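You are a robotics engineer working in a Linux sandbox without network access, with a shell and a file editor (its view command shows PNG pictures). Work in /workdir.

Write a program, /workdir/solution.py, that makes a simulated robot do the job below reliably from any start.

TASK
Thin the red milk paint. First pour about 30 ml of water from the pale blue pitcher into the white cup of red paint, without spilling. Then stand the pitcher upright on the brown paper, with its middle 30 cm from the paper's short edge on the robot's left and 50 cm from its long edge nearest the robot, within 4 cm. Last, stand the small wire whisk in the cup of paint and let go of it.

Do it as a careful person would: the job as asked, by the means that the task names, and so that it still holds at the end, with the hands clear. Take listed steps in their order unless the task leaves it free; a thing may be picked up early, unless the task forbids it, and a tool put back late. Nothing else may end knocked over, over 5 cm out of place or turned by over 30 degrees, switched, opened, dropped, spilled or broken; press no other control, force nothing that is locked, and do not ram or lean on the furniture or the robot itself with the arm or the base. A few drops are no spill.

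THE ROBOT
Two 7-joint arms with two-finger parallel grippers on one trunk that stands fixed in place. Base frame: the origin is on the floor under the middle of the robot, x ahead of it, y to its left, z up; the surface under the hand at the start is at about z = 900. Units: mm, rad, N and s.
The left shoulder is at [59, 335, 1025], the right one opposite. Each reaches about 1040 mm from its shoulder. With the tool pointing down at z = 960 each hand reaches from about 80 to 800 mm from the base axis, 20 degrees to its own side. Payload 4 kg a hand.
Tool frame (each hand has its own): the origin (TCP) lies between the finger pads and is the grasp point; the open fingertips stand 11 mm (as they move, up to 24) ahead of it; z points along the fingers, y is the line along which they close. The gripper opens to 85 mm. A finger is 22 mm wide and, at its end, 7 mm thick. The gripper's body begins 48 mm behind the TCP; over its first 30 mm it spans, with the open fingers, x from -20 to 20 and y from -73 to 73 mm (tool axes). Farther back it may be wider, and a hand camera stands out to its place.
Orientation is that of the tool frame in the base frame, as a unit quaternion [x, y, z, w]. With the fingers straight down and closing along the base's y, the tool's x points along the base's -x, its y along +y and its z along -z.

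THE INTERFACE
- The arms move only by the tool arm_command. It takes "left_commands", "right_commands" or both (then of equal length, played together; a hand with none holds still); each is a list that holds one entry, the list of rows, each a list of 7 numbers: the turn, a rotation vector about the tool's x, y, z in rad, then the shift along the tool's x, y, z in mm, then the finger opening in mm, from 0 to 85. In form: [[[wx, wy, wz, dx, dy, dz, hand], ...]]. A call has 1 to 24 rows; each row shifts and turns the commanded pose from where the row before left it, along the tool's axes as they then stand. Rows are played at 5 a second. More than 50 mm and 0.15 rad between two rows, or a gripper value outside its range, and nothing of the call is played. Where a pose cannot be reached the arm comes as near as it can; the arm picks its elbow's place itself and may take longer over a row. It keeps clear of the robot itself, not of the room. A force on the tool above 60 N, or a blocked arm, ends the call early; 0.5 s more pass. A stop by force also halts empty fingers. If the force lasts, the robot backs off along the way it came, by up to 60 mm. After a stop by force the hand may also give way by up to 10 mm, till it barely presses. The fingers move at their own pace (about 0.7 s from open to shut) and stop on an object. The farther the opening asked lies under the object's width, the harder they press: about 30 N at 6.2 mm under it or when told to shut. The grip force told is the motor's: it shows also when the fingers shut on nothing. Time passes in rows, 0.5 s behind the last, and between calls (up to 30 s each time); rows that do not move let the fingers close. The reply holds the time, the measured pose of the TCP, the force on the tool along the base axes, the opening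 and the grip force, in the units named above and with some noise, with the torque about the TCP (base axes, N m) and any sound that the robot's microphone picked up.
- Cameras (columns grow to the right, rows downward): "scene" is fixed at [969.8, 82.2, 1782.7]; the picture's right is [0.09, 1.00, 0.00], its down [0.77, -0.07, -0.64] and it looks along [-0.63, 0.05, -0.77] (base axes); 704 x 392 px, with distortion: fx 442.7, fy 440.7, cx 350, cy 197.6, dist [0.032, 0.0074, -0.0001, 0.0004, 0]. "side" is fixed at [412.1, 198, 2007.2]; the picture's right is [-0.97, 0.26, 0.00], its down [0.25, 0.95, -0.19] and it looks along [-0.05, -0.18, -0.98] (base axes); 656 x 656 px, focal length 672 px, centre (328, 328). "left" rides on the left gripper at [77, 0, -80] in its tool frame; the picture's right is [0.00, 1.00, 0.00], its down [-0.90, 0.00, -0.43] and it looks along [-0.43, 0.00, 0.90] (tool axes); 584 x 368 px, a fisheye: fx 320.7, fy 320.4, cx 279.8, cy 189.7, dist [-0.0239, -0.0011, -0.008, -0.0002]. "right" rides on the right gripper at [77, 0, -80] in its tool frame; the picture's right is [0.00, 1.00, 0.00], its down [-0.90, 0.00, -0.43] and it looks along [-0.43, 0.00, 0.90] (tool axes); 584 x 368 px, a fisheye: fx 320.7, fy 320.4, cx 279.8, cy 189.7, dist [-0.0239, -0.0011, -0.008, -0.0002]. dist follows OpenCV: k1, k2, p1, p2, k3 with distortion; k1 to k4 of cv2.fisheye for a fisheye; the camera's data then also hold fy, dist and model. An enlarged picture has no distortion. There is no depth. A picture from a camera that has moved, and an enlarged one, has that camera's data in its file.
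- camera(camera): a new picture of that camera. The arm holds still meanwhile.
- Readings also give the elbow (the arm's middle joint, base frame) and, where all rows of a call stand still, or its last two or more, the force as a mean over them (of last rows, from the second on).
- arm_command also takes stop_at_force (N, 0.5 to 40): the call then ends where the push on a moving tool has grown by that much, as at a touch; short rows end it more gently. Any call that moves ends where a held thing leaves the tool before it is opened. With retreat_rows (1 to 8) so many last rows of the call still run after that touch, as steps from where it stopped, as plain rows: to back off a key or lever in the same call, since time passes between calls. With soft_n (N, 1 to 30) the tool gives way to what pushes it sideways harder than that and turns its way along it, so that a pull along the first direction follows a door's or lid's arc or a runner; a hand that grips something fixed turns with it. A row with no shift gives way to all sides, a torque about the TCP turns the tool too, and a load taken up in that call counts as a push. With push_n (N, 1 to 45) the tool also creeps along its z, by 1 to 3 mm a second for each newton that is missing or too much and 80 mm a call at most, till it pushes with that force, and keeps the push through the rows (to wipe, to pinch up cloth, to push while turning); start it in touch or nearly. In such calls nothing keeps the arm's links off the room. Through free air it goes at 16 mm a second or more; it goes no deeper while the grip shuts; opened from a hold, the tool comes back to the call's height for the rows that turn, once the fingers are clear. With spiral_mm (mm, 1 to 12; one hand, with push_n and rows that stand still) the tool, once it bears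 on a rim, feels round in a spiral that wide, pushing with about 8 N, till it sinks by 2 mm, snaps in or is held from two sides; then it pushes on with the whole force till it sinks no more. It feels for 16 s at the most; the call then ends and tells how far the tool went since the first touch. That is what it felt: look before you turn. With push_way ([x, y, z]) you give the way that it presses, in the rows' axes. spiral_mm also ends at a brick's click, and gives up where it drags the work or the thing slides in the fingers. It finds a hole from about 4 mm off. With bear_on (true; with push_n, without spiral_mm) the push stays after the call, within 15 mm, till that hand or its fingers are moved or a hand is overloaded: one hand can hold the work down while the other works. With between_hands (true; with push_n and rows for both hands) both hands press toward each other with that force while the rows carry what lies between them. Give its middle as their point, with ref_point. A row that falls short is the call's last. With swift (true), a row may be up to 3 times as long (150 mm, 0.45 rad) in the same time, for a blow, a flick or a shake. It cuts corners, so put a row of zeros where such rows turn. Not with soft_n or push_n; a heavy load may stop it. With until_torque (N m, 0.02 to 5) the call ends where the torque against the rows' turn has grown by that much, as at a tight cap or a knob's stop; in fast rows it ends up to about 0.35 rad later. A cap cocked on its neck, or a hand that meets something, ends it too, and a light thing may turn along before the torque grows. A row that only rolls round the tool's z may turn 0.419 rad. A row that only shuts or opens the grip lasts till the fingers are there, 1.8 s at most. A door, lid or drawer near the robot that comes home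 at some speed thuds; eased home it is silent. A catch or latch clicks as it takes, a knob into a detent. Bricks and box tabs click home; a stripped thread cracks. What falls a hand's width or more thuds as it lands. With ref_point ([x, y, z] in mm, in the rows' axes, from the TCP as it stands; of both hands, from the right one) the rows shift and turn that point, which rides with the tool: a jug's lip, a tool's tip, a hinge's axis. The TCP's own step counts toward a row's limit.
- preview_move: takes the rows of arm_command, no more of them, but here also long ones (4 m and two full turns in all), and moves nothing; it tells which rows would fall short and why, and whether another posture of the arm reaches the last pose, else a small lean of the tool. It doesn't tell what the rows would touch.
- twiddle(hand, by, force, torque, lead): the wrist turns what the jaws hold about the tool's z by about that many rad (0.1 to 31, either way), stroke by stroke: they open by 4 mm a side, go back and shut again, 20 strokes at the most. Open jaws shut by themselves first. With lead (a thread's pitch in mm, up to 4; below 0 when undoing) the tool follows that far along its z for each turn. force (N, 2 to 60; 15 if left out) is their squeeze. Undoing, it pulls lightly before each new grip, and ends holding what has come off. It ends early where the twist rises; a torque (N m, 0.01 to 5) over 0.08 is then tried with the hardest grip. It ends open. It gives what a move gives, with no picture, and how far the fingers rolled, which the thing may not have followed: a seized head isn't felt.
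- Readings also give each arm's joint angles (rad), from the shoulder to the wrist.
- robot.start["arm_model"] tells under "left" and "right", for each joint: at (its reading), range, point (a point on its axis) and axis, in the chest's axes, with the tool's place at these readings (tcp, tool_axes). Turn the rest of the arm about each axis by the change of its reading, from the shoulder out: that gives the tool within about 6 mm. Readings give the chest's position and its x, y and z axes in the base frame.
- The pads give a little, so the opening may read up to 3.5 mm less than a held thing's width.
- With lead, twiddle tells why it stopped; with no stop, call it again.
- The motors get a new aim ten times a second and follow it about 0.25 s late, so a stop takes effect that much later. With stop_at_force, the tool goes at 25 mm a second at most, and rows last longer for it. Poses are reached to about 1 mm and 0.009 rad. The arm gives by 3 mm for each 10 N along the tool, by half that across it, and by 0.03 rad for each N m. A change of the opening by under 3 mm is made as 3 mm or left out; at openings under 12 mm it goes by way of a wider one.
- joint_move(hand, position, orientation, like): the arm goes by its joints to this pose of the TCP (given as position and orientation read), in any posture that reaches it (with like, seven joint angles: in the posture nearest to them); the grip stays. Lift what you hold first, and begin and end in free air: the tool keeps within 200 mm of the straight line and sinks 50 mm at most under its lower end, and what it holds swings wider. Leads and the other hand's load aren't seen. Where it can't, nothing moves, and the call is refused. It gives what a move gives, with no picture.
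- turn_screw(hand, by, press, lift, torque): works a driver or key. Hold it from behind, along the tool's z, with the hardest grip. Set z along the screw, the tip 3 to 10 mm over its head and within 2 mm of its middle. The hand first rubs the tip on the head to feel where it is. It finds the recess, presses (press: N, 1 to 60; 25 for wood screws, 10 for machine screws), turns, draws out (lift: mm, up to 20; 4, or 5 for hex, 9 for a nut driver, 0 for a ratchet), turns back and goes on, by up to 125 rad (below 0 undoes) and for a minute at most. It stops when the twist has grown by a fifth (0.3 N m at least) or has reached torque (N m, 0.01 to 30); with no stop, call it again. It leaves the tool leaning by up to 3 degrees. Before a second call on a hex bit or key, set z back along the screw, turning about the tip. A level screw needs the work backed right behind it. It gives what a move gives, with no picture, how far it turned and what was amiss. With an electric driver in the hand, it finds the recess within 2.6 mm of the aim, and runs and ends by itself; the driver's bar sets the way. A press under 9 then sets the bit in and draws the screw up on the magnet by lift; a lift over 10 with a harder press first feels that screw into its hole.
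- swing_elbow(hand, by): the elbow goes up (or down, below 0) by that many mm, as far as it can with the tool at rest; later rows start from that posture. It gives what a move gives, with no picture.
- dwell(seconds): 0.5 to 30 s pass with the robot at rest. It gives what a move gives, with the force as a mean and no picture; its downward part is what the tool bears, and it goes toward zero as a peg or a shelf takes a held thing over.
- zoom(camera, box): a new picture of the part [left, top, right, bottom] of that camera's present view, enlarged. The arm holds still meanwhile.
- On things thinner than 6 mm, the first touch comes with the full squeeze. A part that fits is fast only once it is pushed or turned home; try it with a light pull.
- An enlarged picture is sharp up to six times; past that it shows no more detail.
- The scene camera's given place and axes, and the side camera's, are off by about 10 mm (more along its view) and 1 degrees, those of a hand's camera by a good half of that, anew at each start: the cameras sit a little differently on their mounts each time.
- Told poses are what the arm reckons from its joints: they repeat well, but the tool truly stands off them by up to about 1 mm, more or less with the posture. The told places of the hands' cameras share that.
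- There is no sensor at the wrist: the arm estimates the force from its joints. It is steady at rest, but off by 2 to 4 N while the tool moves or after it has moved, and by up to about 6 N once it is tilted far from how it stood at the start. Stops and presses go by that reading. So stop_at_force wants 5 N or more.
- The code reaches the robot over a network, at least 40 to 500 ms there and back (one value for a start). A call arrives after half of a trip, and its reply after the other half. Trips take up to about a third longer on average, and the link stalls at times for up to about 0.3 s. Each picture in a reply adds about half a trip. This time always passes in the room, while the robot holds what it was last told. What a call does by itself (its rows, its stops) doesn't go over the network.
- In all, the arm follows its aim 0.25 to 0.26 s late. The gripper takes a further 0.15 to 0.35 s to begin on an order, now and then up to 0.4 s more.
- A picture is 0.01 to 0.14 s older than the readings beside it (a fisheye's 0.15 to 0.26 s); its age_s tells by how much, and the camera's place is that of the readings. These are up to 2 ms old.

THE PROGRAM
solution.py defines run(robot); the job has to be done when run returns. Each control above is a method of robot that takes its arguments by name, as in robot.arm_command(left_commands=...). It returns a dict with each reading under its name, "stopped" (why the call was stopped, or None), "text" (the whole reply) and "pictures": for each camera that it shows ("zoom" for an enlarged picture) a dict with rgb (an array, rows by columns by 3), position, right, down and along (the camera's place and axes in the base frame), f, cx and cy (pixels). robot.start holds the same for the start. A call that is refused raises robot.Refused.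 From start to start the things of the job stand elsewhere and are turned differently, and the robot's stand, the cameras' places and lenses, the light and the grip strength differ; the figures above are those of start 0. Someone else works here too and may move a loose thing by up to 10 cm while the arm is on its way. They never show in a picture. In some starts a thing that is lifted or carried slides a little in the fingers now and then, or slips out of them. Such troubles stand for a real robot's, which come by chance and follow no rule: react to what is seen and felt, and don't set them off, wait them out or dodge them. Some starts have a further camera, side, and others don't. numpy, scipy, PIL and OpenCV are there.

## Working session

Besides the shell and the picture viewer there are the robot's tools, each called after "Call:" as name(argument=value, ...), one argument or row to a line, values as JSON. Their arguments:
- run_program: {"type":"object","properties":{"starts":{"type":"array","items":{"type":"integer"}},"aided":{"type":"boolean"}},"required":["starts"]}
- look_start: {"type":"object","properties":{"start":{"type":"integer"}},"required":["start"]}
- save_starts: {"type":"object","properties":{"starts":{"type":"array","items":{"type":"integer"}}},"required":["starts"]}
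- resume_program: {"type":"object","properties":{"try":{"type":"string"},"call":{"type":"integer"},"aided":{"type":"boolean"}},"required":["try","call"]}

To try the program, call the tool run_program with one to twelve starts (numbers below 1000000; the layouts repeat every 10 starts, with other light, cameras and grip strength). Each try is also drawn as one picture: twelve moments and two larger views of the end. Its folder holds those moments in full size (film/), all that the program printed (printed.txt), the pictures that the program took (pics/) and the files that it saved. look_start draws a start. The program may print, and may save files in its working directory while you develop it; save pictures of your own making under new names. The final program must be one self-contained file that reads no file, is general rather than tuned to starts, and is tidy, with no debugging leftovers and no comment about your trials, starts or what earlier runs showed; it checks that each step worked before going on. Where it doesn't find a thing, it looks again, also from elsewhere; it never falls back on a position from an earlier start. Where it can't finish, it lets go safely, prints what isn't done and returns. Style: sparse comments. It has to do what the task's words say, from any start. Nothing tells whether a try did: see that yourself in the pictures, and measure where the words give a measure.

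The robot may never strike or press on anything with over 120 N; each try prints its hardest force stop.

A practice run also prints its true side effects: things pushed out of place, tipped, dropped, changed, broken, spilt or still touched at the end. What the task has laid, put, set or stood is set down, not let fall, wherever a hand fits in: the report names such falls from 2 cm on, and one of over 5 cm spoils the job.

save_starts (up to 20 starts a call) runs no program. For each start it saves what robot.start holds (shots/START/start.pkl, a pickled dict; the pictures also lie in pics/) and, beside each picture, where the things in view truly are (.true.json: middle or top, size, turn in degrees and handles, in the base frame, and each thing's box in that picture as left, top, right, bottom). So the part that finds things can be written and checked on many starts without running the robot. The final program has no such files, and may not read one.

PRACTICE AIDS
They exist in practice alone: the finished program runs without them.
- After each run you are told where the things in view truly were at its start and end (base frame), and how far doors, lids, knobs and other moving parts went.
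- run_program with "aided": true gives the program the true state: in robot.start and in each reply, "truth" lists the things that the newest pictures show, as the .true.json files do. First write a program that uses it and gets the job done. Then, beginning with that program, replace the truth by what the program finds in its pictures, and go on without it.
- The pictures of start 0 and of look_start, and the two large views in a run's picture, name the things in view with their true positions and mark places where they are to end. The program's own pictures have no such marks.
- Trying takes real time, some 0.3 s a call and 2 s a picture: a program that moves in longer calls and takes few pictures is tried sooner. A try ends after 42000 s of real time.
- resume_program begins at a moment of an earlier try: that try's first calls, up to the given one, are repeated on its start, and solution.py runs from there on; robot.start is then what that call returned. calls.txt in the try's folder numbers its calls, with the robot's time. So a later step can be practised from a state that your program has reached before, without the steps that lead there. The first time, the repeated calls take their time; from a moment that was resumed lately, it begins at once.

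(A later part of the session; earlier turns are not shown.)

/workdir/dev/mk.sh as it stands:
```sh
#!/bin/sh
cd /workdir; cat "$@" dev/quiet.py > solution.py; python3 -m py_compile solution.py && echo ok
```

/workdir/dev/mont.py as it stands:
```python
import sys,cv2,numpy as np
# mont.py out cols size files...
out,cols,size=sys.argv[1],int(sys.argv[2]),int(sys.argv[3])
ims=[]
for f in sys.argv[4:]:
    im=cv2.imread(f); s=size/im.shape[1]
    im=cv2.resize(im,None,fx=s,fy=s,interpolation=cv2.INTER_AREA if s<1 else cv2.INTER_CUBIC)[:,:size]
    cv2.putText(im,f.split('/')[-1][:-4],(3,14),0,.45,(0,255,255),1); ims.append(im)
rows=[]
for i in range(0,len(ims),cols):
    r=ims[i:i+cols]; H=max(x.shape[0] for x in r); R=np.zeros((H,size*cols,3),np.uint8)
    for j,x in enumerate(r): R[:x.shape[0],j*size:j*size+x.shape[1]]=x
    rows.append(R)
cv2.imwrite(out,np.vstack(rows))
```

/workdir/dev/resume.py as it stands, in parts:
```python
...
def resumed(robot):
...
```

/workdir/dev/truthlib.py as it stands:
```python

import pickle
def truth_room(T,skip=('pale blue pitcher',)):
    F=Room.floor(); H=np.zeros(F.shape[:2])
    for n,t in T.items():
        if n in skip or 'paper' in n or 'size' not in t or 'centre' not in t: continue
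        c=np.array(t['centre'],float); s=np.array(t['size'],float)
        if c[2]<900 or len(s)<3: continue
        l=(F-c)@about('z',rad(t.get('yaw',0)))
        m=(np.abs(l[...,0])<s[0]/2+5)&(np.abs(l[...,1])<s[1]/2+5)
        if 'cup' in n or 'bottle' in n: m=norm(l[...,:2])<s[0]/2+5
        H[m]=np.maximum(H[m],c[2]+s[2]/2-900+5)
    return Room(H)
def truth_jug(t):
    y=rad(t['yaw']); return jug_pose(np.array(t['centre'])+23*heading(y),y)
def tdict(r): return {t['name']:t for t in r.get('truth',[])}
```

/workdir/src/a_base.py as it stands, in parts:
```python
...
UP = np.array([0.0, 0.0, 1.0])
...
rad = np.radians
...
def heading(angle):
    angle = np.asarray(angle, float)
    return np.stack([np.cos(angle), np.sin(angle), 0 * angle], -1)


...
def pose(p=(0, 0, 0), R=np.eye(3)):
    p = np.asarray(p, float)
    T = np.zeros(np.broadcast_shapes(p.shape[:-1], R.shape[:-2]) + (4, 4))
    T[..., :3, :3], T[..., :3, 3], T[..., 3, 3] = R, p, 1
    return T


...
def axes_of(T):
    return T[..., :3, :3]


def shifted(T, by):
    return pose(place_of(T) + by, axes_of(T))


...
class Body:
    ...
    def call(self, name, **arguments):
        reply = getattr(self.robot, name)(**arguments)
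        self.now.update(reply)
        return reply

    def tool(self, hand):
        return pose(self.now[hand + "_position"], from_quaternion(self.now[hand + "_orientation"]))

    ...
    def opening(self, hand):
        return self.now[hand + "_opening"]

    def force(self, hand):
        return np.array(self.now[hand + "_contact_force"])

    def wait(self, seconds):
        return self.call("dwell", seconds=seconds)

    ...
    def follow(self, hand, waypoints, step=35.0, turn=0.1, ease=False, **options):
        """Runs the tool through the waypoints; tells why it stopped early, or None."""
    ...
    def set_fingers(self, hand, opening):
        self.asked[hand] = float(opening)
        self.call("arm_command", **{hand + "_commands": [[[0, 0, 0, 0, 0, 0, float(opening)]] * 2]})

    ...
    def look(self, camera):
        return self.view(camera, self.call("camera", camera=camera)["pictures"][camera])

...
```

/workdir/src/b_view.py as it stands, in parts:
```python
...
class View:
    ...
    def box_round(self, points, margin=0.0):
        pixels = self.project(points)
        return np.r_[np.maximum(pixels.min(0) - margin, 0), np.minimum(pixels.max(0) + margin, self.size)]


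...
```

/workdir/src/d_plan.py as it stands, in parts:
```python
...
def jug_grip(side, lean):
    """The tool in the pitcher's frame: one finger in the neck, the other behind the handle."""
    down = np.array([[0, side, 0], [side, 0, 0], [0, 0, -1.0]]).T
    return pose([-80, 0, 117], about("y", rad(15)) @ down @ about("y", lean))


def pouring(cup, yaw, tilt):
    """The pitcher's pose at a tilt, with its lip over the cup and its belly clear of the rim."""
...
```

Call:
resume_program(
  try="014_start4",
  call=12,
  aided=true,
)

```text
start 4: the program ran to its end; ended at 43 s after 26 calls; force stops 0; side effects: pitcher is still touched; picture: runs/017_start4/film.png
truly, at the start (base frame, mm): pale blue pitcher middle [568.0, 288.0, 978.0], turned 160.0 degrees; paint cup middle [498.0, -144.0, 938.0], turned 154.0 degrees; papered table top top [540.0, -300.0, 900.0], turned -90.0 degrees; mini whisk middle [316.0, 1.0, 912.0], turned -6.0 degrees; white mixing cup middle [280.0, 595.0, 938.0], turned -90.0 degrees; bottle cap middle [326.0, 323.0, 1030.0], turned -28.0 degrees; kitchen scale tare button middle [238.0, 729.0, 919.0], slid to -0.0 (shut 0.0, open 2.0); powder spoon middle [475.0, 700.0, 909.0], turned -87.0 degrees; kitchen scale middle [320.0, 790.0, 909.0], turned -86.0 degrees; bonding agent bottle middle [326.0, 323.0, 967.0], turned -28.0 degrees; two-inch paint brush middle [405.0, 57.0, 907.0], turned 4.0 degrees; yellow mixing cup middle [580.0, 600.0, 938.0], turned -90.0 degrees; kraft paper sheet middle [534.0, -316.0, 900.0], its own corners [[172.0, 411.0, 900.0], [165.0, -1039.0, 900.0], [887.0, -1044.0, 900.0], [888.0, 435.0, 900.0]], 100% lying open; half-painted board middle [504.0, -425.0, 910.0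], turned -21.0 degrees; used measuring scoop middle [356.0, 231.0, 918.0], turned -90.0 degrees; mixer switch middle [424.0, 922.0, 933.0], slid to 0.0 (shut 0.0, open 12.0)
truly, at the end (base frame, mm): pale blue pitcher middle [570.0, 283.0, 1009.0], turned 155.0 degrees; paint cup middle [504.0, -124.0, 938.0], turned 156.0 degrees; papered table top top [540.0, -300.0, 900.0], turned -90.0 degrees; mini whisk middle [316.0, 1.0, 912.0], turned -6.0 degrees; kraft paper sheet middle [534.0, -316.0, 900.0], its own corners [[172.0, 411.0, 900.0], [165.0, -1039.0, 900.0], [887.0, -1044.0, 900.0], [888.0, 435.0, 900.0]], 100% lying open; half-painted board middle [504.0, -425.0, 910.0], turned -21.0 degrees; two-inch paint brush middle [405.0, 57.0, 907.0], turned 4.0 degrees; used measuring scoop middle [356.0, 231.0, 918.0], turned -90.0 degrees; bottle cap middle [326.0, 323.0, 1030.0], turned -28.0 degrees; bonding agent bottle middle [326.0, 323.0, 967.0], turned -28.0 degrees; yellow mixing cup middle [580.0, 600.0, 938.0], turned -90.0 degrees; jar lid middle [760.0, 620.0, 999.0], turned -70.0 degrees; blue paint jar middle [760.0, 620.0, 951.0], turned -70.0 degrees
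truly, parts that move: kitchen scale tare button slides from 0 (shut) to 2 (open) mm: -0 at the start, -0 to -0 on the way, -0 at the end; mixer switch slides from 0 (shut) to 12 (open) mm: 0 at the start, 0 to 0 on the way, 0 at the end
```

```bash
cd /workdir && D=$(ls -d runs/* | tail -1); cat $D/out.txt | cut -c1-220; python3 dev/mont.py dev/m.png 3 400 $(ls $D/pics/*right.png | tail -9)
```

```text
None
near 25.4 [498.0, -144.0, 938.0] 0 154.0 [-0.5 -0.5 -2. ] 0.0
1 26.6 [498.0, -144.0, 938.0] 0 154.0 [-0.8 -0.9 -1.5] 0.0
2 27.9 [498.0, -144.0, 938.0] 0 154.0 [-0.6 -1.3 -1.2] 0.0
3 29.2 [498.0, -144.0, 938.0] 0 154.0 [-0.9 -1.9 -1.5] 0.0
4 30.5 [499.0, -139.0, 938.0] 0 154.0 [ 0.3 -2.3 -3.5] 0.0
5 31.7 [501.0, -134.0, 938.0] 0 155.0 [-0.3 -4.3 -2. ] 0.0
6 33.0 [502.0, -130.0, 938.0] 0 155.0 [ 0.1 -1.2 -2.6] 0.0
7 34.4 [503.0, -124.0, 938.0] 0 156.0 [ 0.5 -2.2 -2.7] 0.0
after 37.3 [504.0, -124.0, 938.0] 0 156.0 [ 0.3 -0.1 -2.8] 0.0
after 39.1 [504.0, -124.0, 938.0] 0 156.0 [ 0.4  0.  -3. ] 0.0
after 41.0 [504.0, -124.0, 938.0] 0 156.0 [ 0.4  0.1 -2.8] 0.0
after 42.8 [504.0, -124.0, 938.0] 0 156.0 [ 0.3 -0.1 -2.8] 0.0
```

View /workdir/dev/m.png

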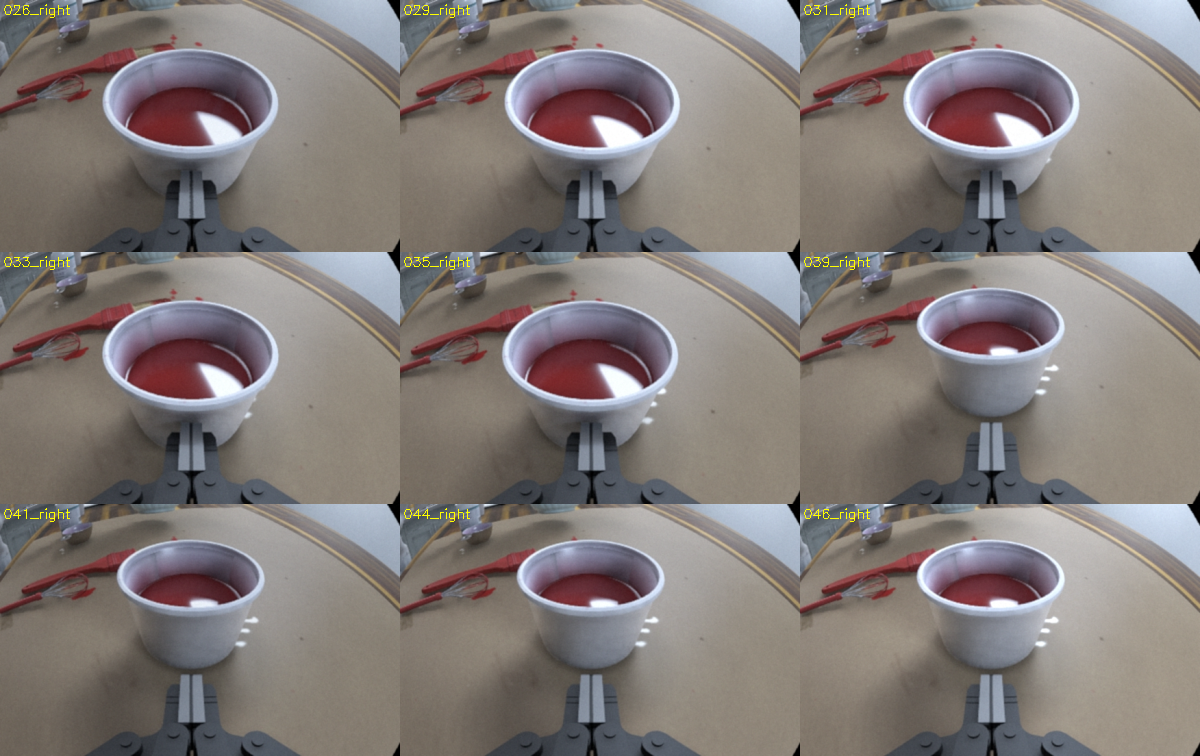

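```bash
cd /workdir && python3 dev/mont.py dev/m.png 2 640 runs/015_start4/pics/{053,055,058,065}_zoom.png; ls runs/015_start4/pics | tail -5; cat runs/015_start4/calls.txt | tail -18
```

```text
062_zoom.png
065_zoom.json
065_zoom.png
067_zoom.json
067_zoom.png
39 53.6 s zoom
40 55.5 s arm_command
41 55.6 s zoom
42 57.4 s dwell
43 57.5 s zoom
44 58.8 s arm_command
45 58.9 s zoom
46 60.6 s dwell
47 60.8 s zoom
48 63.0 s arm_command
49 63.1 s zoom
50 64.8 s dwell
51 65.0 s zoom
52 66.7 s dwell
53 66.8 s zoom
54 68.5 s dwell
55 68.7 s zoom
56 70.3 s dwell
```

View /workdir/dev/m.png

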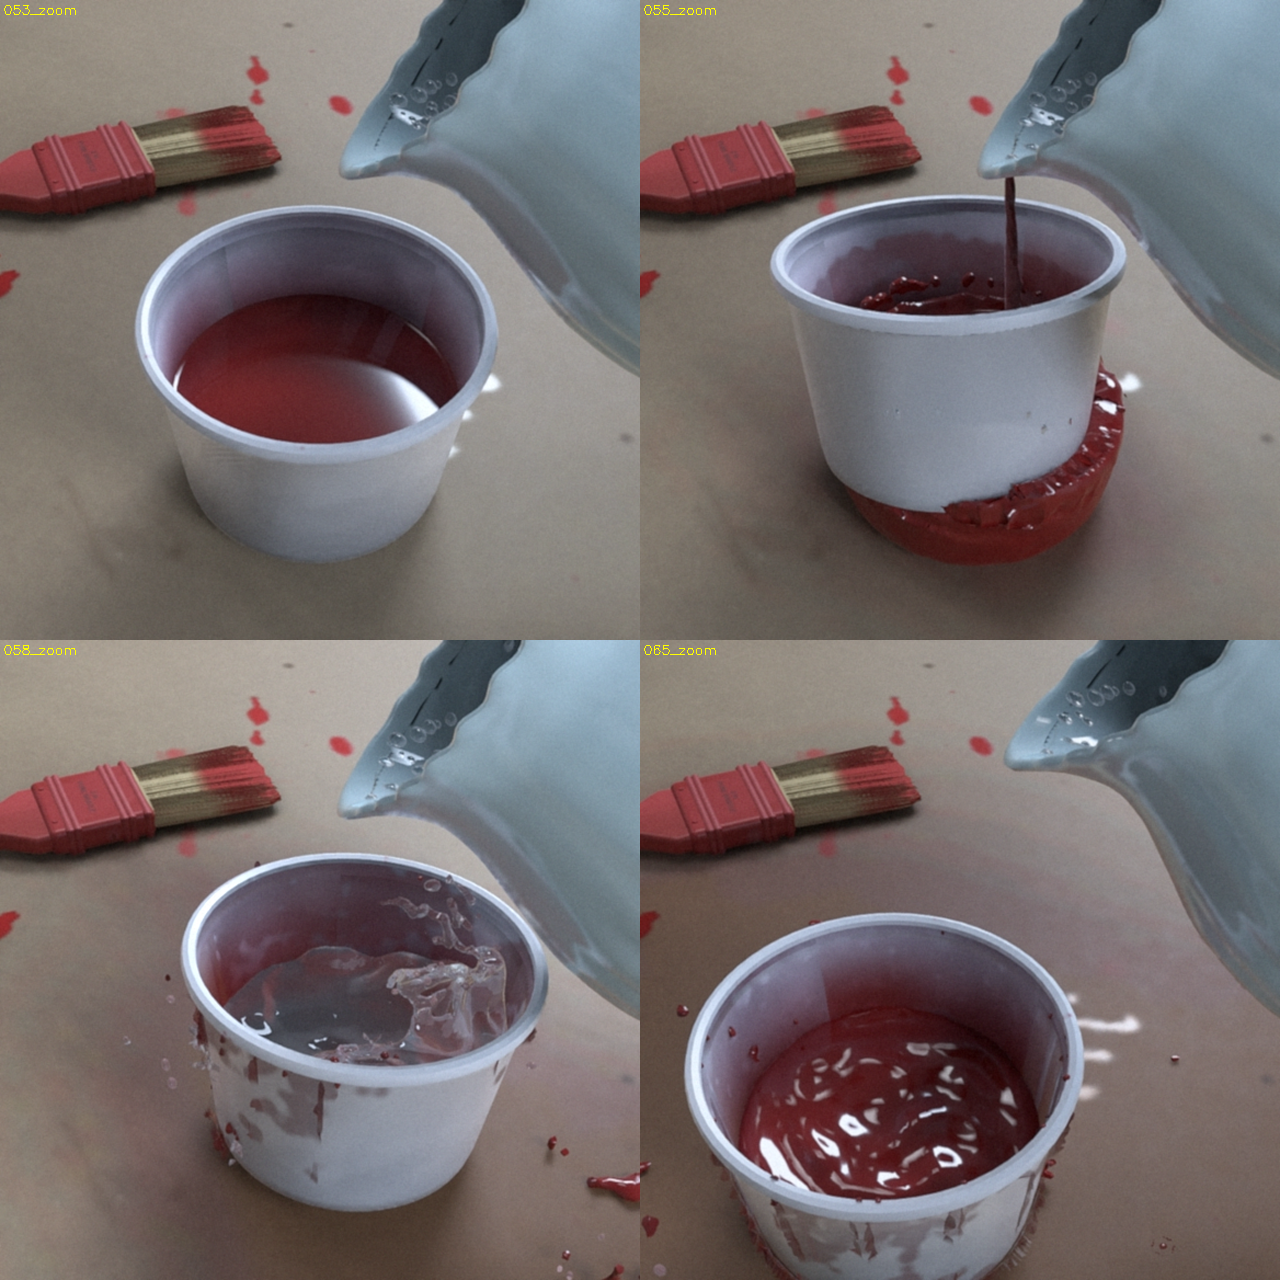

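```bash
cd /workdir && cat > dev/e10.py <<'EOF'

def run(robot):
    b=Body(resumed(robot)); hand='left'; b.asked[hand]=0; g=jug_grip(-1,rad(-25)); cup=np.array([498,-144,938.]); yaw=rad(160)
    v=b.look('right'); ring=np.r_[cup[:2],975]+85*heading(np.arange(12)*np.pi/6)
    box=v.box_round(np.r_[ring,ring+60*UP,ring-70*UP])
    def snap(tag):
        r=b.call('zoom',camera='right',box=[int(x) for x in box]); t=tdict(r).get('pale blue pitcher',{}); c=tdict(r).get('paint cup',{})
        print(tag,b.now['time'],t.get('tilt'),c.get('centre'),c.get('tilt'),b.force(hand))
    at=lambda t: shifted(pouring(cup,yaw,rad(t)),FWD*heading(yaw)+HIGH*UP)@g
    b.follow(hand,[at(58.)],step=8); snap(58)
    for t in TILTS:
        b.follow(hand,[at(t)],turn=TURN); snap(t); r=b.wait(1); print([l for l in r['text'].split('\n') if 'sound' in l or 'hear' in l]); snap(t)
        if tdict(b.now)['paint cup']['tilt']>1: break
    b.follow(hand,[at(50.)],turn=.05)
    for i in range(2): snap('back'); b.wait(1)
EOF
cat > dev/var.sh <<'EOF'
#!/bin/sh
cd /workdir; echo "
$1" > dev/par.py; dev/mk.sh src/a_base.py src/b_view.py src/d_plan.py dev/truthlib.py dev/resume.py dev/par.py $2
EOF
chmod +x dev/var.sh; dev/var.sh "FWD=10;HIGH=90;TILTS=[60,61,62,63,64];TURN=.005" dev/e10.py
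```

```text
ok
```

Call:
resume_program(
  try="014_start4",
  call=20,
  aided=true,
)

```text
start 4: the program ran to its end; ended at 60 s after 20 calls; force stops 0; side effects: pitcher tipped; spilled 95 ml or g; pitcher is still touched; something was spilt; picture: runs/018_start4/film.png
truly, at the start (base frame, mm): pale blue pitcher middle [568.0, 288.0, 978.0], turned 160.0 degrees; paint cup middle [498.0, -144.0, 938.0], turned 154.0 degrees; papered table top top [540.0, -300.0, 900.0], turned -90.0 degrees; mini whisk middle [316.0, 1.0, 912.0], turned -6.0 degrees; white mixing cup middle [280.0, 595.0, 938.0], turned -90.0 degrees; bottle cap middle [326.0, 323.0, 1030.0], turned -28.0 degrees; kitchen scale tare button middle [238.0, 729.0, 919.0], slid to -0.0 (shut 0.0, open 2.0); powder spoon middle [475.0, 700.0, 909.0], turned -87.0 degrees; kitchen scale middle [320.0, 790.0, 909.0], turned -86.0 degrees; bonding agent bottle middle [326.0, 323.0, 967.0], turned -28.0 degrees; two-inch paint brush middle [405.0, 57.0, 907.0], turned 4.0 degrees; yellow mixing cup middle [580.0, 600.0, 938.0], turned -90.0 degrees; kraft paper sheet middle [534.0, -316.0, 900.0], its own corners [[172.0, 411.0, 900.0], [165.0, -1039.0, 900.0], [887.0, -1044.0, 900.0], [888.0, 435.0, 900.0]], 100% lying open; half-painted board middle [504.0, -425.0, 910.0], turned -21.0 degrees; used measuring scoop middle [356.0, 231.0, 918.0], turned -90.0 degrees; mixer switch middle [424.0, 922.0, 933.0], slid to 0.0 (shut 0.0, open 12.0)
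truly, at the end (base frame, mm): pale blue pitcher middle [619.0, -197.0, 1152.0], turned 150.0 degrees; paint cup middle [461.0, -174.0, 944.0], turned -11.0 degrees; papered table top top [540.0, -300.0, 900.0], turned -90.0 degrees; mini whisk middle [317.0, 1.0, 912.0], turned -6.0 degrees; half-painted board middle [504.0, -424.0, 910.0], turned -21.0 degrees; kraft paper sheet middle [534.0, -316.0, 900.0], its own corners [[172.0, 410.0, 900.0], [165.0, -1039.0, 900.0], [887.0, -1044.0, 900.0], [888.0, 435.0, 900.0]], 100% lying open; wax lump middle [339.0, -697.0, 906.0], turned -90.0 degrees; two-inch paint brush middle [410.0, 57.0, 908.0], turned 5.0 degrees
truly, parts that move: kitchen scale tare button slides from 0 (shut) to 2 (open) mm: -0 at the start, -0 to -0 on the way, -0 at the end; mixer switch slides from 0 (shut) to 12 (open) mm: 0 at the start, 0 to 0 on the way, 0 at the end
```

```bash
cd /workdir && D=$(ls -d runs/* | tail -1); cat $D/out.txt | cut -c1-220; python3 dev/mont.py dev/m.png 4 320 $(ls $D/pics/*zoom.png | tail -8)
```

```text
58 42.0 60 [498.0, -144.0, 938.0] 0 [ -1.8   0.9 -12.9]
60 44.2 61 [498.0, -144.0, 938.0] 0 [ -1.9   0.3 -12.7]
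[]
60 46.1 62 [498.0, -144.0, 938.0] 0 [ -2.3   0.3 -12.5]
61 47.9 63 [498.0, -144.0, 938.0] 0 [ -2.7   1.1 -12.3]
[]
61 49.8 63 [498.0, -144.0, 938.0] 0 [ -2.5   1.2 -12.3]
62 51.4 64 [500.0, -145.0, 939.0] 1 [ -1.9   0.5 -11.9]
[]
62 53.3 64 [491.0, -148.0, 947.0] 13 [ -1.7   0.2 -12.2]
back 56.0 52 [449.0, -122.0, 940.0] 2 [ -0.9   0.5 -11. ]
back 57.8 52 [447.0, -134.0, 949.0] 17 [ -1.2   0.8 -11.3]
```

View /workdir/dev/m.png

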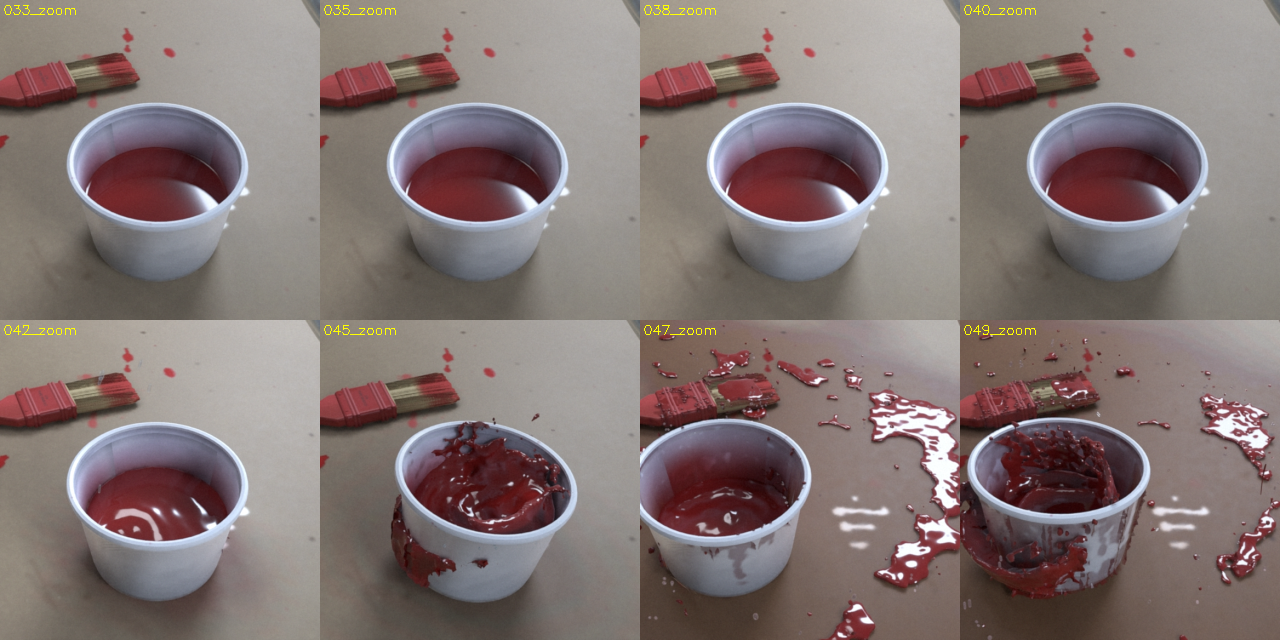

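```bash
cd /workdir && cat > dev/e11.py <<'EOF'

def run(robot):
    b=Body(resumed(robot)); hand='left'; b.asked[hand]=0; g=jug_grip(-1,rad(-25)); cup=np.array([498,-144,938.]); yaw=rad(160)
    def snap(tag):
        r=b.call('camera',camera='right'); t=tdict(r).get('pale blue pitcher',{}); c=tdict(r).get('paint cup',{})
        print(tag,b.now['time'],t.get('tilt'),c.get('centre'),c.get('tilt'),b.force('right'),b.opening('right'))
    at=lambda t: shifted(pouring(cup,yaw,rad(t)),FWD*heading(yaw)+HIGH*UP)@g
    b.follow(hand,[at(56.)],step=8)
    d=heading(yaw-np.pi/2); z=d*np.cos(rad(PITCH))-UP*np.sin(rad(PITCH)); y=-heading(yaw)
    R=np.array([np.cross(y,z),y,z]).T; print(R[:,0],axes_of(b.tool('right'))[:,0])
    G=pose(np.r_[cup[:2],900+GZ]+52*heading(yaw),R)
    b.set_fingers('right',30)
    print(b.follow('right',[shifted(G,50*UP-30*d)],step=20)); snap('over')
    print(b.follow('right',[G],step=8)); snap('in')
    b.set_fingers('right',0); snap('shut')
    if PRESS: b.follow('right',[shifted(b.tool('right'),-PRESS*UP)],step=1); snap('press')
    for t in TILTS:
        b.follow(hand,[at(t)],turn=TURN); snap(t); r=b.wait(1); snap(t)
        if tdict(b.now)['paint cup']['tilt']>8: break
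    b.follow(hand,[at(50.)],turn=.05)
    for i in range(4): snap('back'); b.wait(3)
    b.set_fingers('right',30)
    for i in range(3): snap('open'); b.wait(1)
EOF
dev/var.sh "FWD=5;HIGH=10;TILTS=[60,61,62,63,64];TURN=.005;PITCH=45;GZ=70;PRESS=0" dev/e11.py
```

```text
ok
```

Call:
resume_program(
  try="014_start4",
  call=20,
  aided=true,
)

```text
start 4: the program ran to its end; ended at 92 s after 44 calls; force stops 0; side effects: pitcher tipped; pitcher is still touched; picture: runs/019_start4/film.png
truly, at the start (base frame, mm): pale blue pitcher middle [568.0, 288.0, 978.0], turned 160.0 degrees; paint cup middle [498.0, -144.0, 938.0], turned 154.0 degrees; papered table top top [540.0, -300.0, 900.0], turned -90.0 degrees; mini whisk middle [316.0, 1.0, 912.0], turned -6.0 degrees; white mixing cup middle [280.0, 595.0, 938.0], turned -90.0 degrees; bottle cap middle [326.0, 323.0, 1030.0], turned -28.0 degrees; kitchen scale tare button middle [238.0, 729.0, 919.0], slid to -0.0 (shut 0.0, open 2.0); powder spoon middle [475.0, 700.0, 909.0], turned -87.0 degrees; kitchen scale middle [320.0, 790.0, 909.0], turned -86.0 degrees; bonding agent bottle middle [326.0, 323.0, 967.0], turned -28.0 degrees; two-inch paint brush middle [405.0, 57.0, 907.0], turned 4.0 degrees; yellow mixing cup middle [580.0, 600.0, 938.0], turned -90.0 degrees; kraft paper sheet middle [534.0, -316.0, 900.0], its own corners [[172.0, 411.0, 900.0], [165.0, -1039.0, 900.0], [887.0, -1044.0, 900.0], [888.0, 435.0, 900.0]], 100% lying open; half-painted board middle [504.0, -425.0, 910.0], turned -21.0 degrees; used measuring scoop middle [356.0, 231.0, 918.0], turned -90.0 degrees; mixer switch middle [424.0, 922.0, 933.0], slid to 0.0 (shut 0.0, open 12.0)
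truly, at the end (base frame, mm): pale blue pitcher middle [623.0, -199.0, 1072.0], turned 150.0 degrees; paint cup middle [494.0, -144.0, 938.0], turned 118.0 degrees; papered table top top [540.0, -300.0, 900.0], turned -90.0 degrees; mini whisk middle [316.0, 1.0, 912.0], turned -6.0 degrees; two-inch paint brush middle [405.0, 57.0, 907.0], turned 4.0 degrees; kraft paper sheet middle [534.0, -316.0, 900.0], its own corners [[172.0, 411.0, 900.0], [165.0, -1039.0, 900.0], [887.0, -1044.0, 900.0], [888.0, 435.0, 900.0]], 100% lying open; half-painted board middle [504.0, -425.0, 910.0], turned -21.0 degrees; used measuring scoop middle [356.0, 231.0, 918.0], turned -90.0 degrees
truly, parts that move: kitchen scale tare button slides from 0 (shut) to 2 (open) mm: -0 at the start, -0 to -0 on the way, -0 at the end; mixer switch slides from 0 (shut) to 12 (open) mm: 0 at the start, 0 to 0 on the way, 0 at the end
```

```bash
cd /workdir && D=$(ls -d runs/* | tail -1); cat $D/out.txt | cut -c1-220; python3 dev/mont.py dev/m.png 4 360 $(ls $D/pics/*right.png | tail -20)
```

```text
[0.24184476 0.66446302 0.70710678] [0.08843313 0.32278892 0.94233056]
None
over 44.4 58 [498.0, -144.0, 938.0] 0 [-0.2 -0.3 -0.1] 29.5
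None
in 46.9 58 [498.0, -144.0, 938.0] 0 [ 0.4  1.1 -1.4] 29.5
shut 48.7 58 [500.0, -141.0, 939.0] 1 [-0.8 -1.7  2.2] 8.5
60 52.2 62 [500.0, -141.0, 939.0] 1 [-0.8 -1.7  2.4] 8.5
60 54.0 62 [500.0, -141.0, 939.0] 1 [-0.9 -1.7  2.5] 8.5
61 55.6 63 [500.0, -141.0, 939.0] 1 [-0.9 -1.7  2.5] 8.5
61 57.5 63 [500.0, -141.0, 939.0] 1 [-0.9 -1.7  2.4] 8.5
62 59.1 64 [500.0, -141.0, 939.0] 1 [-0.9 -1.7  2.5] 8.5
62 60.9 64 [500.0, -141.0, 939.0] 1 [-0.9 -1.7  2.4] 8.5
63 62.5 65 [500.0, -141.0, 939.0] 1 [-0.9 -1.7  2.5] 8.5
63 64.4 65 [500.0, -141.0, 939.0] 1 [-0.8 -1.7  2.5] 8.5
64 66.0 65 [500.0, -141.0, 939.0] 1 [-0.8 -1.7  2.2] 8.5
64 67.9 66 [500.0, -141.0, 939.0] 1 [-0.7 -1.6  2.4] 8.5
back 69.9 52 [500.0, -141.0, 939.0] 1 [-1.2 -1.7  2.1] 8.5
back 73.7 52 [500.0, -141.0, 939.0] 1 [-1.1 -1.6  2.2] 8.5
back 77.5 52 [500.0, -141.0, 939.0] 1 [-1.1 -1.6  2.2] 8.5
back 81.4 52 [500.0, -141.0, 939.0] 1 [-1.2 -1.6  2.4] 8.5
open 86.7 52 [500.0, -143.0, 938.0] 0 [ 0.7 -1.1 -1.8] 29.5
open 88.5 52 [494.0, -140.0, 938.0] 0 [ 0.9 -1.7 -1.1] 29.5
open 90.3 52 [494.0, -144.0, 938.0] 0 [ 0.9 -1.  -1. ] 29.5
```

View /workdir/dev/m.png

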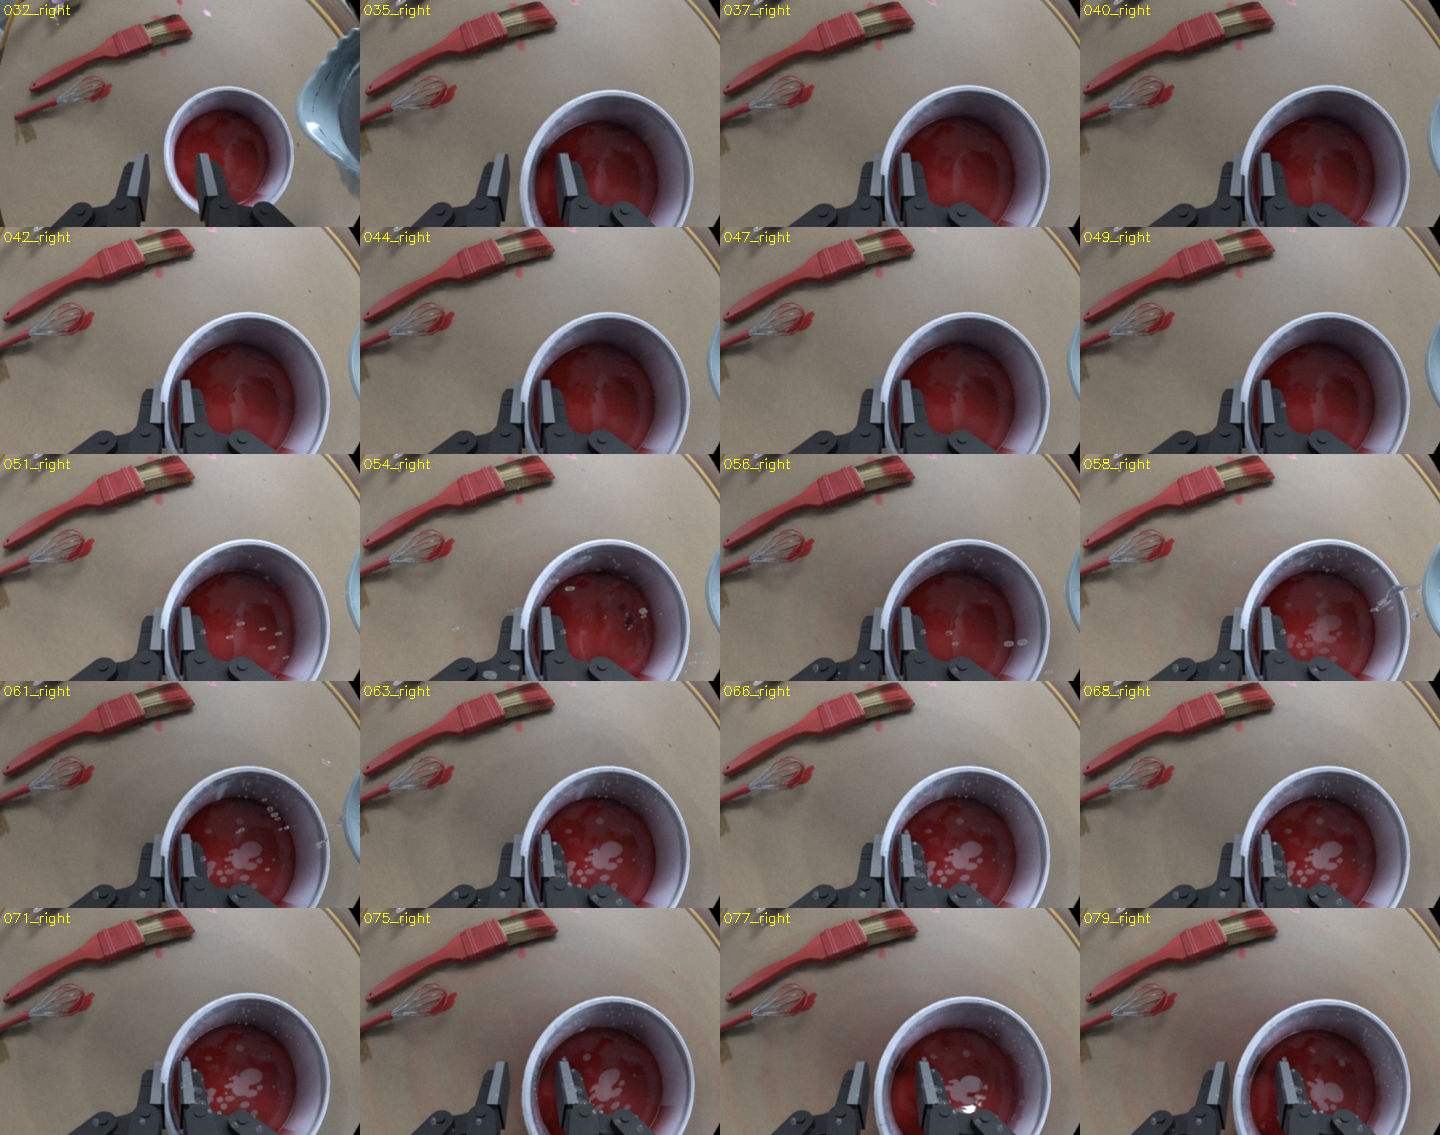

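```bash
cd /workdir && tail -12 runs/019_start4/calls.txt; cat > dev/e12.py <<'EOF'

def run(robot):
    b=Body(resumed(robot)); b.asked['left']=0; b.asked['right']=0
    def snap(tag):
        r=b.call('camera',camera='right'); c=tdict(r).get('paint cup',{})
        print(tag,b.now['time'],c.get('centre'),c.get('tilt'),c.get('yaw'),b.force('right'),b.opening('right'))
    for i in range(WAITS): b.wait(15); snap('wait')
    b.set_fingers('right',30); snap('open')
    for i in range(8): b.wait(1+i//2); snap('open')
EOF
dev/var.sh "WAITS=3" dev/e12.py
```

```text
53 77.5 s dwell
54 77.7 s camera
55 81.4 s dwell
56 81.5 s camera
57 85.2 s dwell
58 86.7 s arm_command
59 86.8 s camera
60 88.5 s dwell
61 88.6 s camera
62 90.3 s dwell
63 90.5 s camera
64 92.2 s dwell
ok
```

Call:
resume_program(
  try="019_start4",
  call=57,
  aided=true,
)

```text
start 4: the program ran to its end; ended at 161 s after 24 calls; force stops 0; side effects: pitcher tipped; pitcher is still touched; picture: runs/020_start4/film.png
truly, at the start (base frame, mm): pale blue pitcher middle [568.0, 288.0, 978.0], turned 160.0 degrees; paint cup middle [498.0, -144.0, 938.0], turned 154.0 degrees; papered table top top [540.0, -300.0, 900.0], turned -90.0 degrees; mini whisk middle [316.0, 1.0, 912.0], turned -6.0 degrees; white mixing cup middle [280.0, 595.0, 938.0], turned -90.0 degrees; bottle cap middle [326.0, 323.0, 1030.0], turned -28.0 degrees; kitchen scale tare button middle [238.0, 729.0, 919.0], slid to -0.0 (shut 0.0, open 2.0); powder spoon middle [475.0, 700.0, 909.0], turned -87.0 degrees; kitchen scale middle [320.0, 790.0, 909.0], turned -86.0 degrees; bonding agent bottle middle [326.0, 323.0, 967.0], turned -28.0 degrees; two-inch paint brush middle [405.0, 57.0, 907.0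], turned 4.0 degrees; yellow mixing cup middle [580.0, 600.0, 938.0], turned -90.0 degrees; kraft paper sheet middle [534.0, -316.0, 900.0], its own corners [[172.0, 411.0, 900.0], [165.0, -1039.0, 900.0], [887.0, -1044.0, 900.0], [888.0, 435.0, 900.0]], 100% lying open; half-painted board middle [504.0, -425.0, 910.0], turned -21.0 degrees; used measuring scoop middle [356.0, 231.0, 918.0], turned -90.0 degrees; mixer switch middle [424.0, 922.0, 933.0], slid to 0.0 (shut 0.0, open 12.0)
truly, at the end (base frame, mm): pale blue pitcher middle [623.0, -199.0, 1072.0], turned 150.0 degrees; paint cup middle [500.0, -145.0, 938.0], turned 178.0 degrees; papered table top top [540.0, -300.0, 900.0], turned -90.0 degrees; mini whisk middle [316.0, 1.0, 912.0], turned -6.0 degrees; two-inch paint brush middle [405.0, 57.0, 907.0], turned 4.0 degrees; kraft paper sheet middle [534.0, -316.0, 900.0], its own corners [[172.0, 411.0, 900.0], [165.0, -1039.0, 900.0], [887.0, -1044.0, 900.0], [888.0, 435.0, 900.0]], 100% lying open; half-painted board middle [504.0, -424.0, 910.0], turned -21.0 degrees; used measuring scoop middle [356.0, 231.0, 918.0], turned -90.0 degrees
truly, parts that move: kitchen scale tare button slides from 0 (shut) to 2 (open) mm: -0 at the start, -0 to -0 on the way, -0 at the end; mixer switch slides from 0 (shut) to 12 (open) mm: 0 at the start, 0 to 0 on the way, 0 at the end
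```

```bash
cd /workdir; D=$(ls -d runs/* | tail -1); cat $D/out.txt | cut -c1-220; python3 dev/mont.py dev/m.png 4 360 $(ls $D/pics/*right.png | tail -12)
```

```text
wait 100.8 [500.0, -141.0, 939.0] 1 159.0 [-1.  -1.5  2.2] 8.5
wait 116.7 [500.0, -141.0, 939.0] 1 159.0 [-0.9 -1.6  2.4] 8.5
wait 132.5 [500.0, -141.0, 939.0] 1 159.0 [-1.  -1.4  2.5] 8.5
open 134.2 [496.0, -138.0, 938.0] 0 172.0 [ 1.3  0.7 -0.7] 29.5
open 136.0 [501.0, -145.0, 938.0] 0 179.0 [ 1.4  0.6 -0.8] 29.5
open 137.8 [500.0, -145.0, 938.0] 0 178.0 [ 1.3  0.9 -0.7] 29.5
open 140.6 [500.0, -145.0, 938.0] 0 178.0 [ 1.3  0.7 -0.8] 29.5
open 143.5 [500.0, -145.0, 938.0] 0 178.0 [ 1.2  0.7 -0.7] 29.5
open 147.3 [500.0, -145.0, 938.0] 0 178.0 [ 1.4  0.7 -0.5] 29.5
open 151.2 [500.0, -145.0, 938.0] 0 178.0 [ 1.3  0.7 -0.6] 29.5
open 156.0 [500.0, -145.0, 938.0] 0 178.0 [ 1.3  0.7 -0.6] 29.5
open 160.8 [500.0, -145.0, 938.0] 0 178.0 [ 1.3  0.8 -0.7] 29.5
```

View /workdir/dev/m.png

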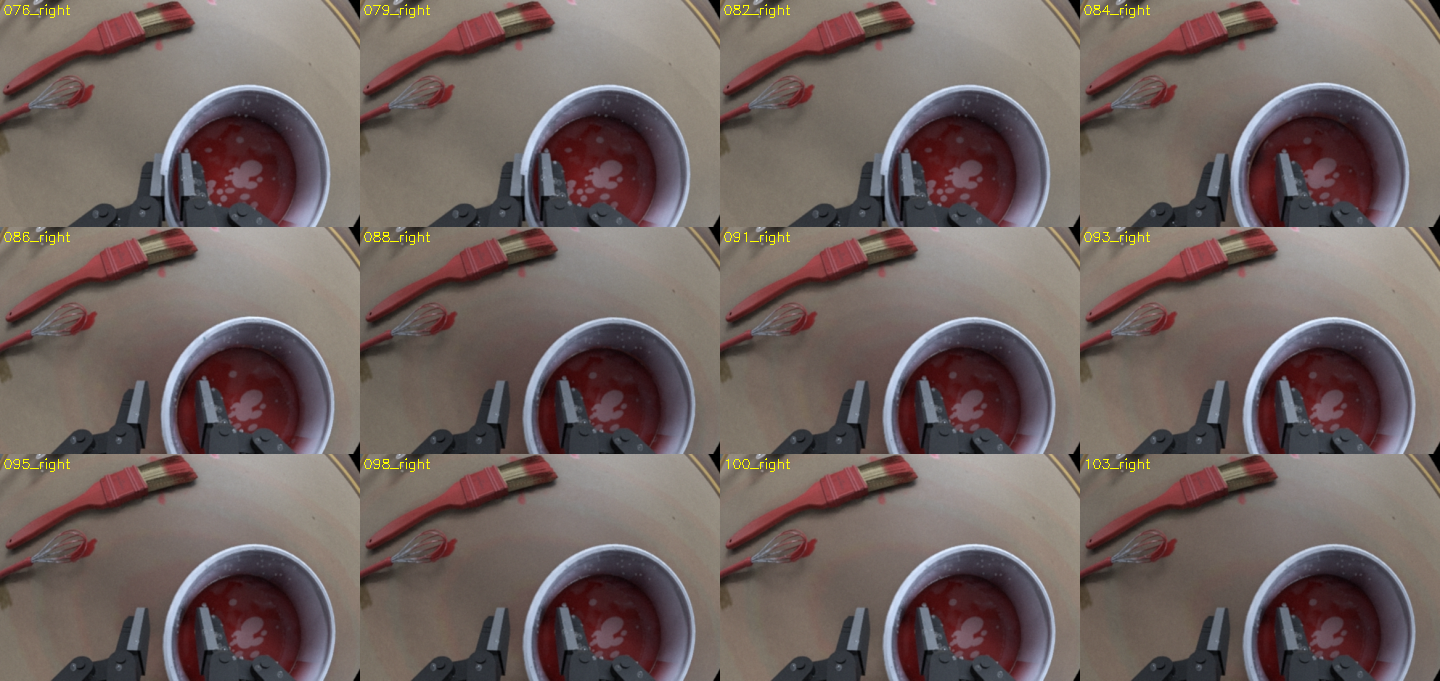

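```bash
cd /workdir; for d in runs/01[4-9]* runs/02*; do echo $d $(ls -lt --time-style=+%T $d/solution.py | awk '{print $6}') $(ls -ltr --time-style=+%T $d/pics/*.png | awk '{print $6}' | sed -n '1p;$p') $(ls -l --time-style=+%T $d/film.png | awk '{print $6}'); done; ls -l --time-style=+%T dev/e9.py dev/e10.py dev/e11.py dev/e12.py dev/par.py; ls -ltr --time-style=+%T runs/020_start4/pics/*.png | tail -14 | awk '{print $6,$7}'
```

```text
runs/014_start4 02:48:26 00:00:00 00:00:00 00:00:00
runs/015_start4 08:42:03 00:00:00 00:00:00 00:00:00
runs/016_start4 13:37:05 00:00:00 00:00:00 00:00:00
runs/017_start4 14:28:17 00:00:00 00:00:00 00:00:00
runs/018_start4 14:30:48 00:00:00 00:00:00 00:00:00
runs/019_start4 16:14:02 00:00:00 00:00:00 00:00:00
runs/020_start4 17:26:23 00:00:00 00:00:00 00:00:00
-rw-r--r-- 1 agent agent  956 14:30:38 dev/e10.py
-rw-r--r-- 1 agent agent 1327 16:13:37 dev/e11.py
-rw-r--r-- 1 agent agent  436 17:26:01 dev/e12.py
-rw-r--r-- 1 agent agent 4518 02:48:03 dev/e9.py
-rw-r--r-- 1 agent agent    9 17:26:01 dev/par.py
00:00:00 runs/020_start4/pics/103_right.png
00:00:00 runs/020_start4/pics/100_right.png
00:00:00 runs/020_start4/pics/098_right.png
00:00:00 runs/020_start4/pics/095_right.png
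00:00:00 runs/020_start4/pics/093_right.png
00:00:00 runs/020_start4/pics/091_right.png
00:00:00 runs/020_start4/pics/088_right.png
00:00:00 runs/020_start4/pics/086_right.png
00:00:00 runs/020_start4/pics/084_right.png
00:00:00 runs/020_start4/pics/082_right.png
00:00:00 runs/020_start4/pics/079_right.png
00:00:00 runs/020_start4/pics/076_right.png
```

```bash
cd /workdir && ls -ld --time-style=full-iso runs/* | awk '{print $7,$9}' | cut -c1-8,19-; ls -l --time-style=+%T runs/01[0-3]*/solution.py dev/e[5-8].py dev/t*.py src/* | awk '{print $6,$7}'; for d in runs/01[4-9]* runs/02*; do stat -c '%z %n' $d/film.png $d/out.txt| cut -c12-19,36-; done; stat -c '%z %n' runs/013*/film.png | cut -c12-19,36-
```

```text
00:24:56 runs/002_start5
00:27:33 runs/003_start0
00:28:42 runs/004_start0
00:32:03 runs/005_start0
00:35:09 runs/006_start5
00:47:22 runs/007_start5
00:48:40 runs/008_start5
00:49:14 runs/009_start5
02:19:04 runs/010_start8
02:27:27 runs/011_start8
02:35:15 runs/012_start4
02:28:48 runs/012_start8
02:40:43 runs/013_start20
02:41:08 runs/013_start21
02:41:07 runs/013_start22
02:40:37 runs/013_start23
02:41:01 runs/013_start24
02:40:59 runs/013_start25
02:41:08 runs/013_start26
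02:40:36 runs/013_start27
02:40:38 runs/013_start28
02:40:37 runs/013_start29
05:31:56 runs/014_start4
10:33:54 runs/015_start4
14:15:30 runs/016_start4
14:30:05 runs/017_start4
16:07:55 runs/018_start4
17:24:12 runs/019_start4
18:25:31 runs/020_start4
00:48:51 dev/e5.py
02:20:30 dev/e6.py
02:28:11 dev/e7.py
02:39:00 dev/e8.py
00:25:36 dev/t1.py
00:27:55 dev/t2.py
00:49:51 dev/t3.py
02:36:24 dev/t4.py
02:47:07 dev/t5.py
02:48:03 dev/truthlib.py
00:50:26 runs/010_start8/solution.py
02:21:12 runs/011_start8/solution.py
02:28:32 runs/012_start4/solution.py
02:28:32 runs/012_start8/solution.py
02:39:50 runs/013_start20/solution.py
02:40:22 runs/013_start21/solution.py
02:40:21 runs/013_start22/solution.py
02:39:51 runs/013_start23/solution.py
02:40:22 runs/013_start24/solution.py
02:40:17 runs/013_start25/solution.py
02:40:24 runs/013_start26/solution.py
02:39:50 runs/013_start27/solution.py
02:39:51 runs/013_start28/solution.py
02:39:51 runs/013_start29/solution.py
02:38:50 src/a_base.py
02:38:24 src/b_view.py
02:46:55 src/d_plan.py
05:31:56 runs/014_start4/film.png
05:17:15 runs/014_start4/out.txt
10:33:54 runs/015_start4/film.png
09:54:29 runs/015_start4/out.txt
14:15:30 runs/016_start4/film.png
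14:10:56 runs/016_start4/out.txt
14:30:05 runs/017_start4/film.png
14:29:47 runs/017_start4/out.txt
16:07:55 runs/018_start4/film.png
15:15:41 runs/018_start4/out.txt
17:24:12 runs/019_start4/film.png
17:16:38 runs/019_start4/out.txt
18:25:31 runs/020_start4/film.png
18:25:00 runs/020_start4/out.txt
02:40:43 runs/013_start20/film.png
02:41:08 runs/013_start21/film.png
02:41:07 runs/013_start22/film.png
02:40:37 runs/013_start23/film.png
02:41:01 runs/013_start24/film.png
02:40:59 runs/013_start25/film.png
02:41:08 runs/013_start26/film.png
02:40:36 runs/013_start27/film.png
02:40:38 runs/013_start28/film.png
02:40:37 runs/013_start29/film.png
```

```bash
cd /workdir && python3 - <<'EOF'
import cv2,numpy as np,pickle
ims=[cv2.imread(f'runs/019_start4/pics/{n}_right.png')[130:368,250:550] for n in('044','054','058','061','063','071')]
ims=[cv2.resize(i,None,fx=1.7,fy=1.7,interpolation=cv2.INTER_CUBIC) for i in ims]
cv2.imwrite('dev/m.png',np.vstack([np.hstack(ims[:3]),np.hstack(ims[3:])]))
import glob
for f in glob.glob('runs/00[4-8]*/log.pkl'):
    L=pickle.load(open(f,'rb')); d=[(k,r) for n,k,r in L if n=='dwell']
    if d:
        print(f,len(d)); print(d[0][1]['text'][:900]); 
        for k,r in d[:8]: print(k,r.get('left_mean force'),r.get('right_mean force'),r['right_contact_force'],r['right_moment'])
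        break
EOF
```

```text
runs/006_start5/log.pkl 4
time: 6.8
left_position: [537.8, 144.2, 1090.5]
left_orientation: [0.13, 0.992, 0.0, 0.0]
left_contact_force: [1.0, 0.3, -0.6]
left_mean force: [1.0, 0.3, -0.69]
left_moment: [-0.1, 0.28, -0.03]
left_opening: 85.2
left_finger_force: 0.0
left_joint angles: [0.909, 0.649, 1.159, 1.094, -0.593, 1.721, -2.822]
left_elbow: [226.0, 130.9, 1355.9]
right_position: [388.5, -246.6, 1186.1]
right_orientation: [0.001, 1.0, 0.001, 0.001]
right_contact_force: [-0.3, -0.7, 0.1]
right_mean force: [-0.28, -0.71, 0.13]
right_moment: [0.16, -0.03, -0.03]
right_opening: 85.2
right_finger_force: 0.1
right_joint angles: [2.178, -0.342, 1.463, 1.37, 0.349, 1.794, 2.499]
right_elbow: [146.2, -435.2, 1423.1]
chest position: [0.0, 0.1, 1024.8]
chest axes: [[1.0, 0.0, 0.0], [0.0, 1.0, 0.0], [0.0, 0.0, 1.0]]
{'seconds': 1} [1.0, 0.3, -0.69] [-0.28, -0.71, 0.13] [-0.3, -0.7, 0.1] [0.16, -0.03, -0.03]
{'seconds': 1} [0.26, -2.14, 2.06] [-0.35, -0.75, 0.02] [-0.3, -0.7, 0.0] [0.16, -0.02, -0.02]
{'seconds': 5} [0.5, 0.0, -8.77] [-0.37, -1.01, 0.13] [-0.3, -1.1, 0.1] [0.21, -0.03, 0.0]
{'seconds': 1} [0.99, -0.94, -7.72] [-0.34, -1.06, 0.11] [-0.4, -1.2, 0.1] [0.21, -0.02, -0.01]
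```

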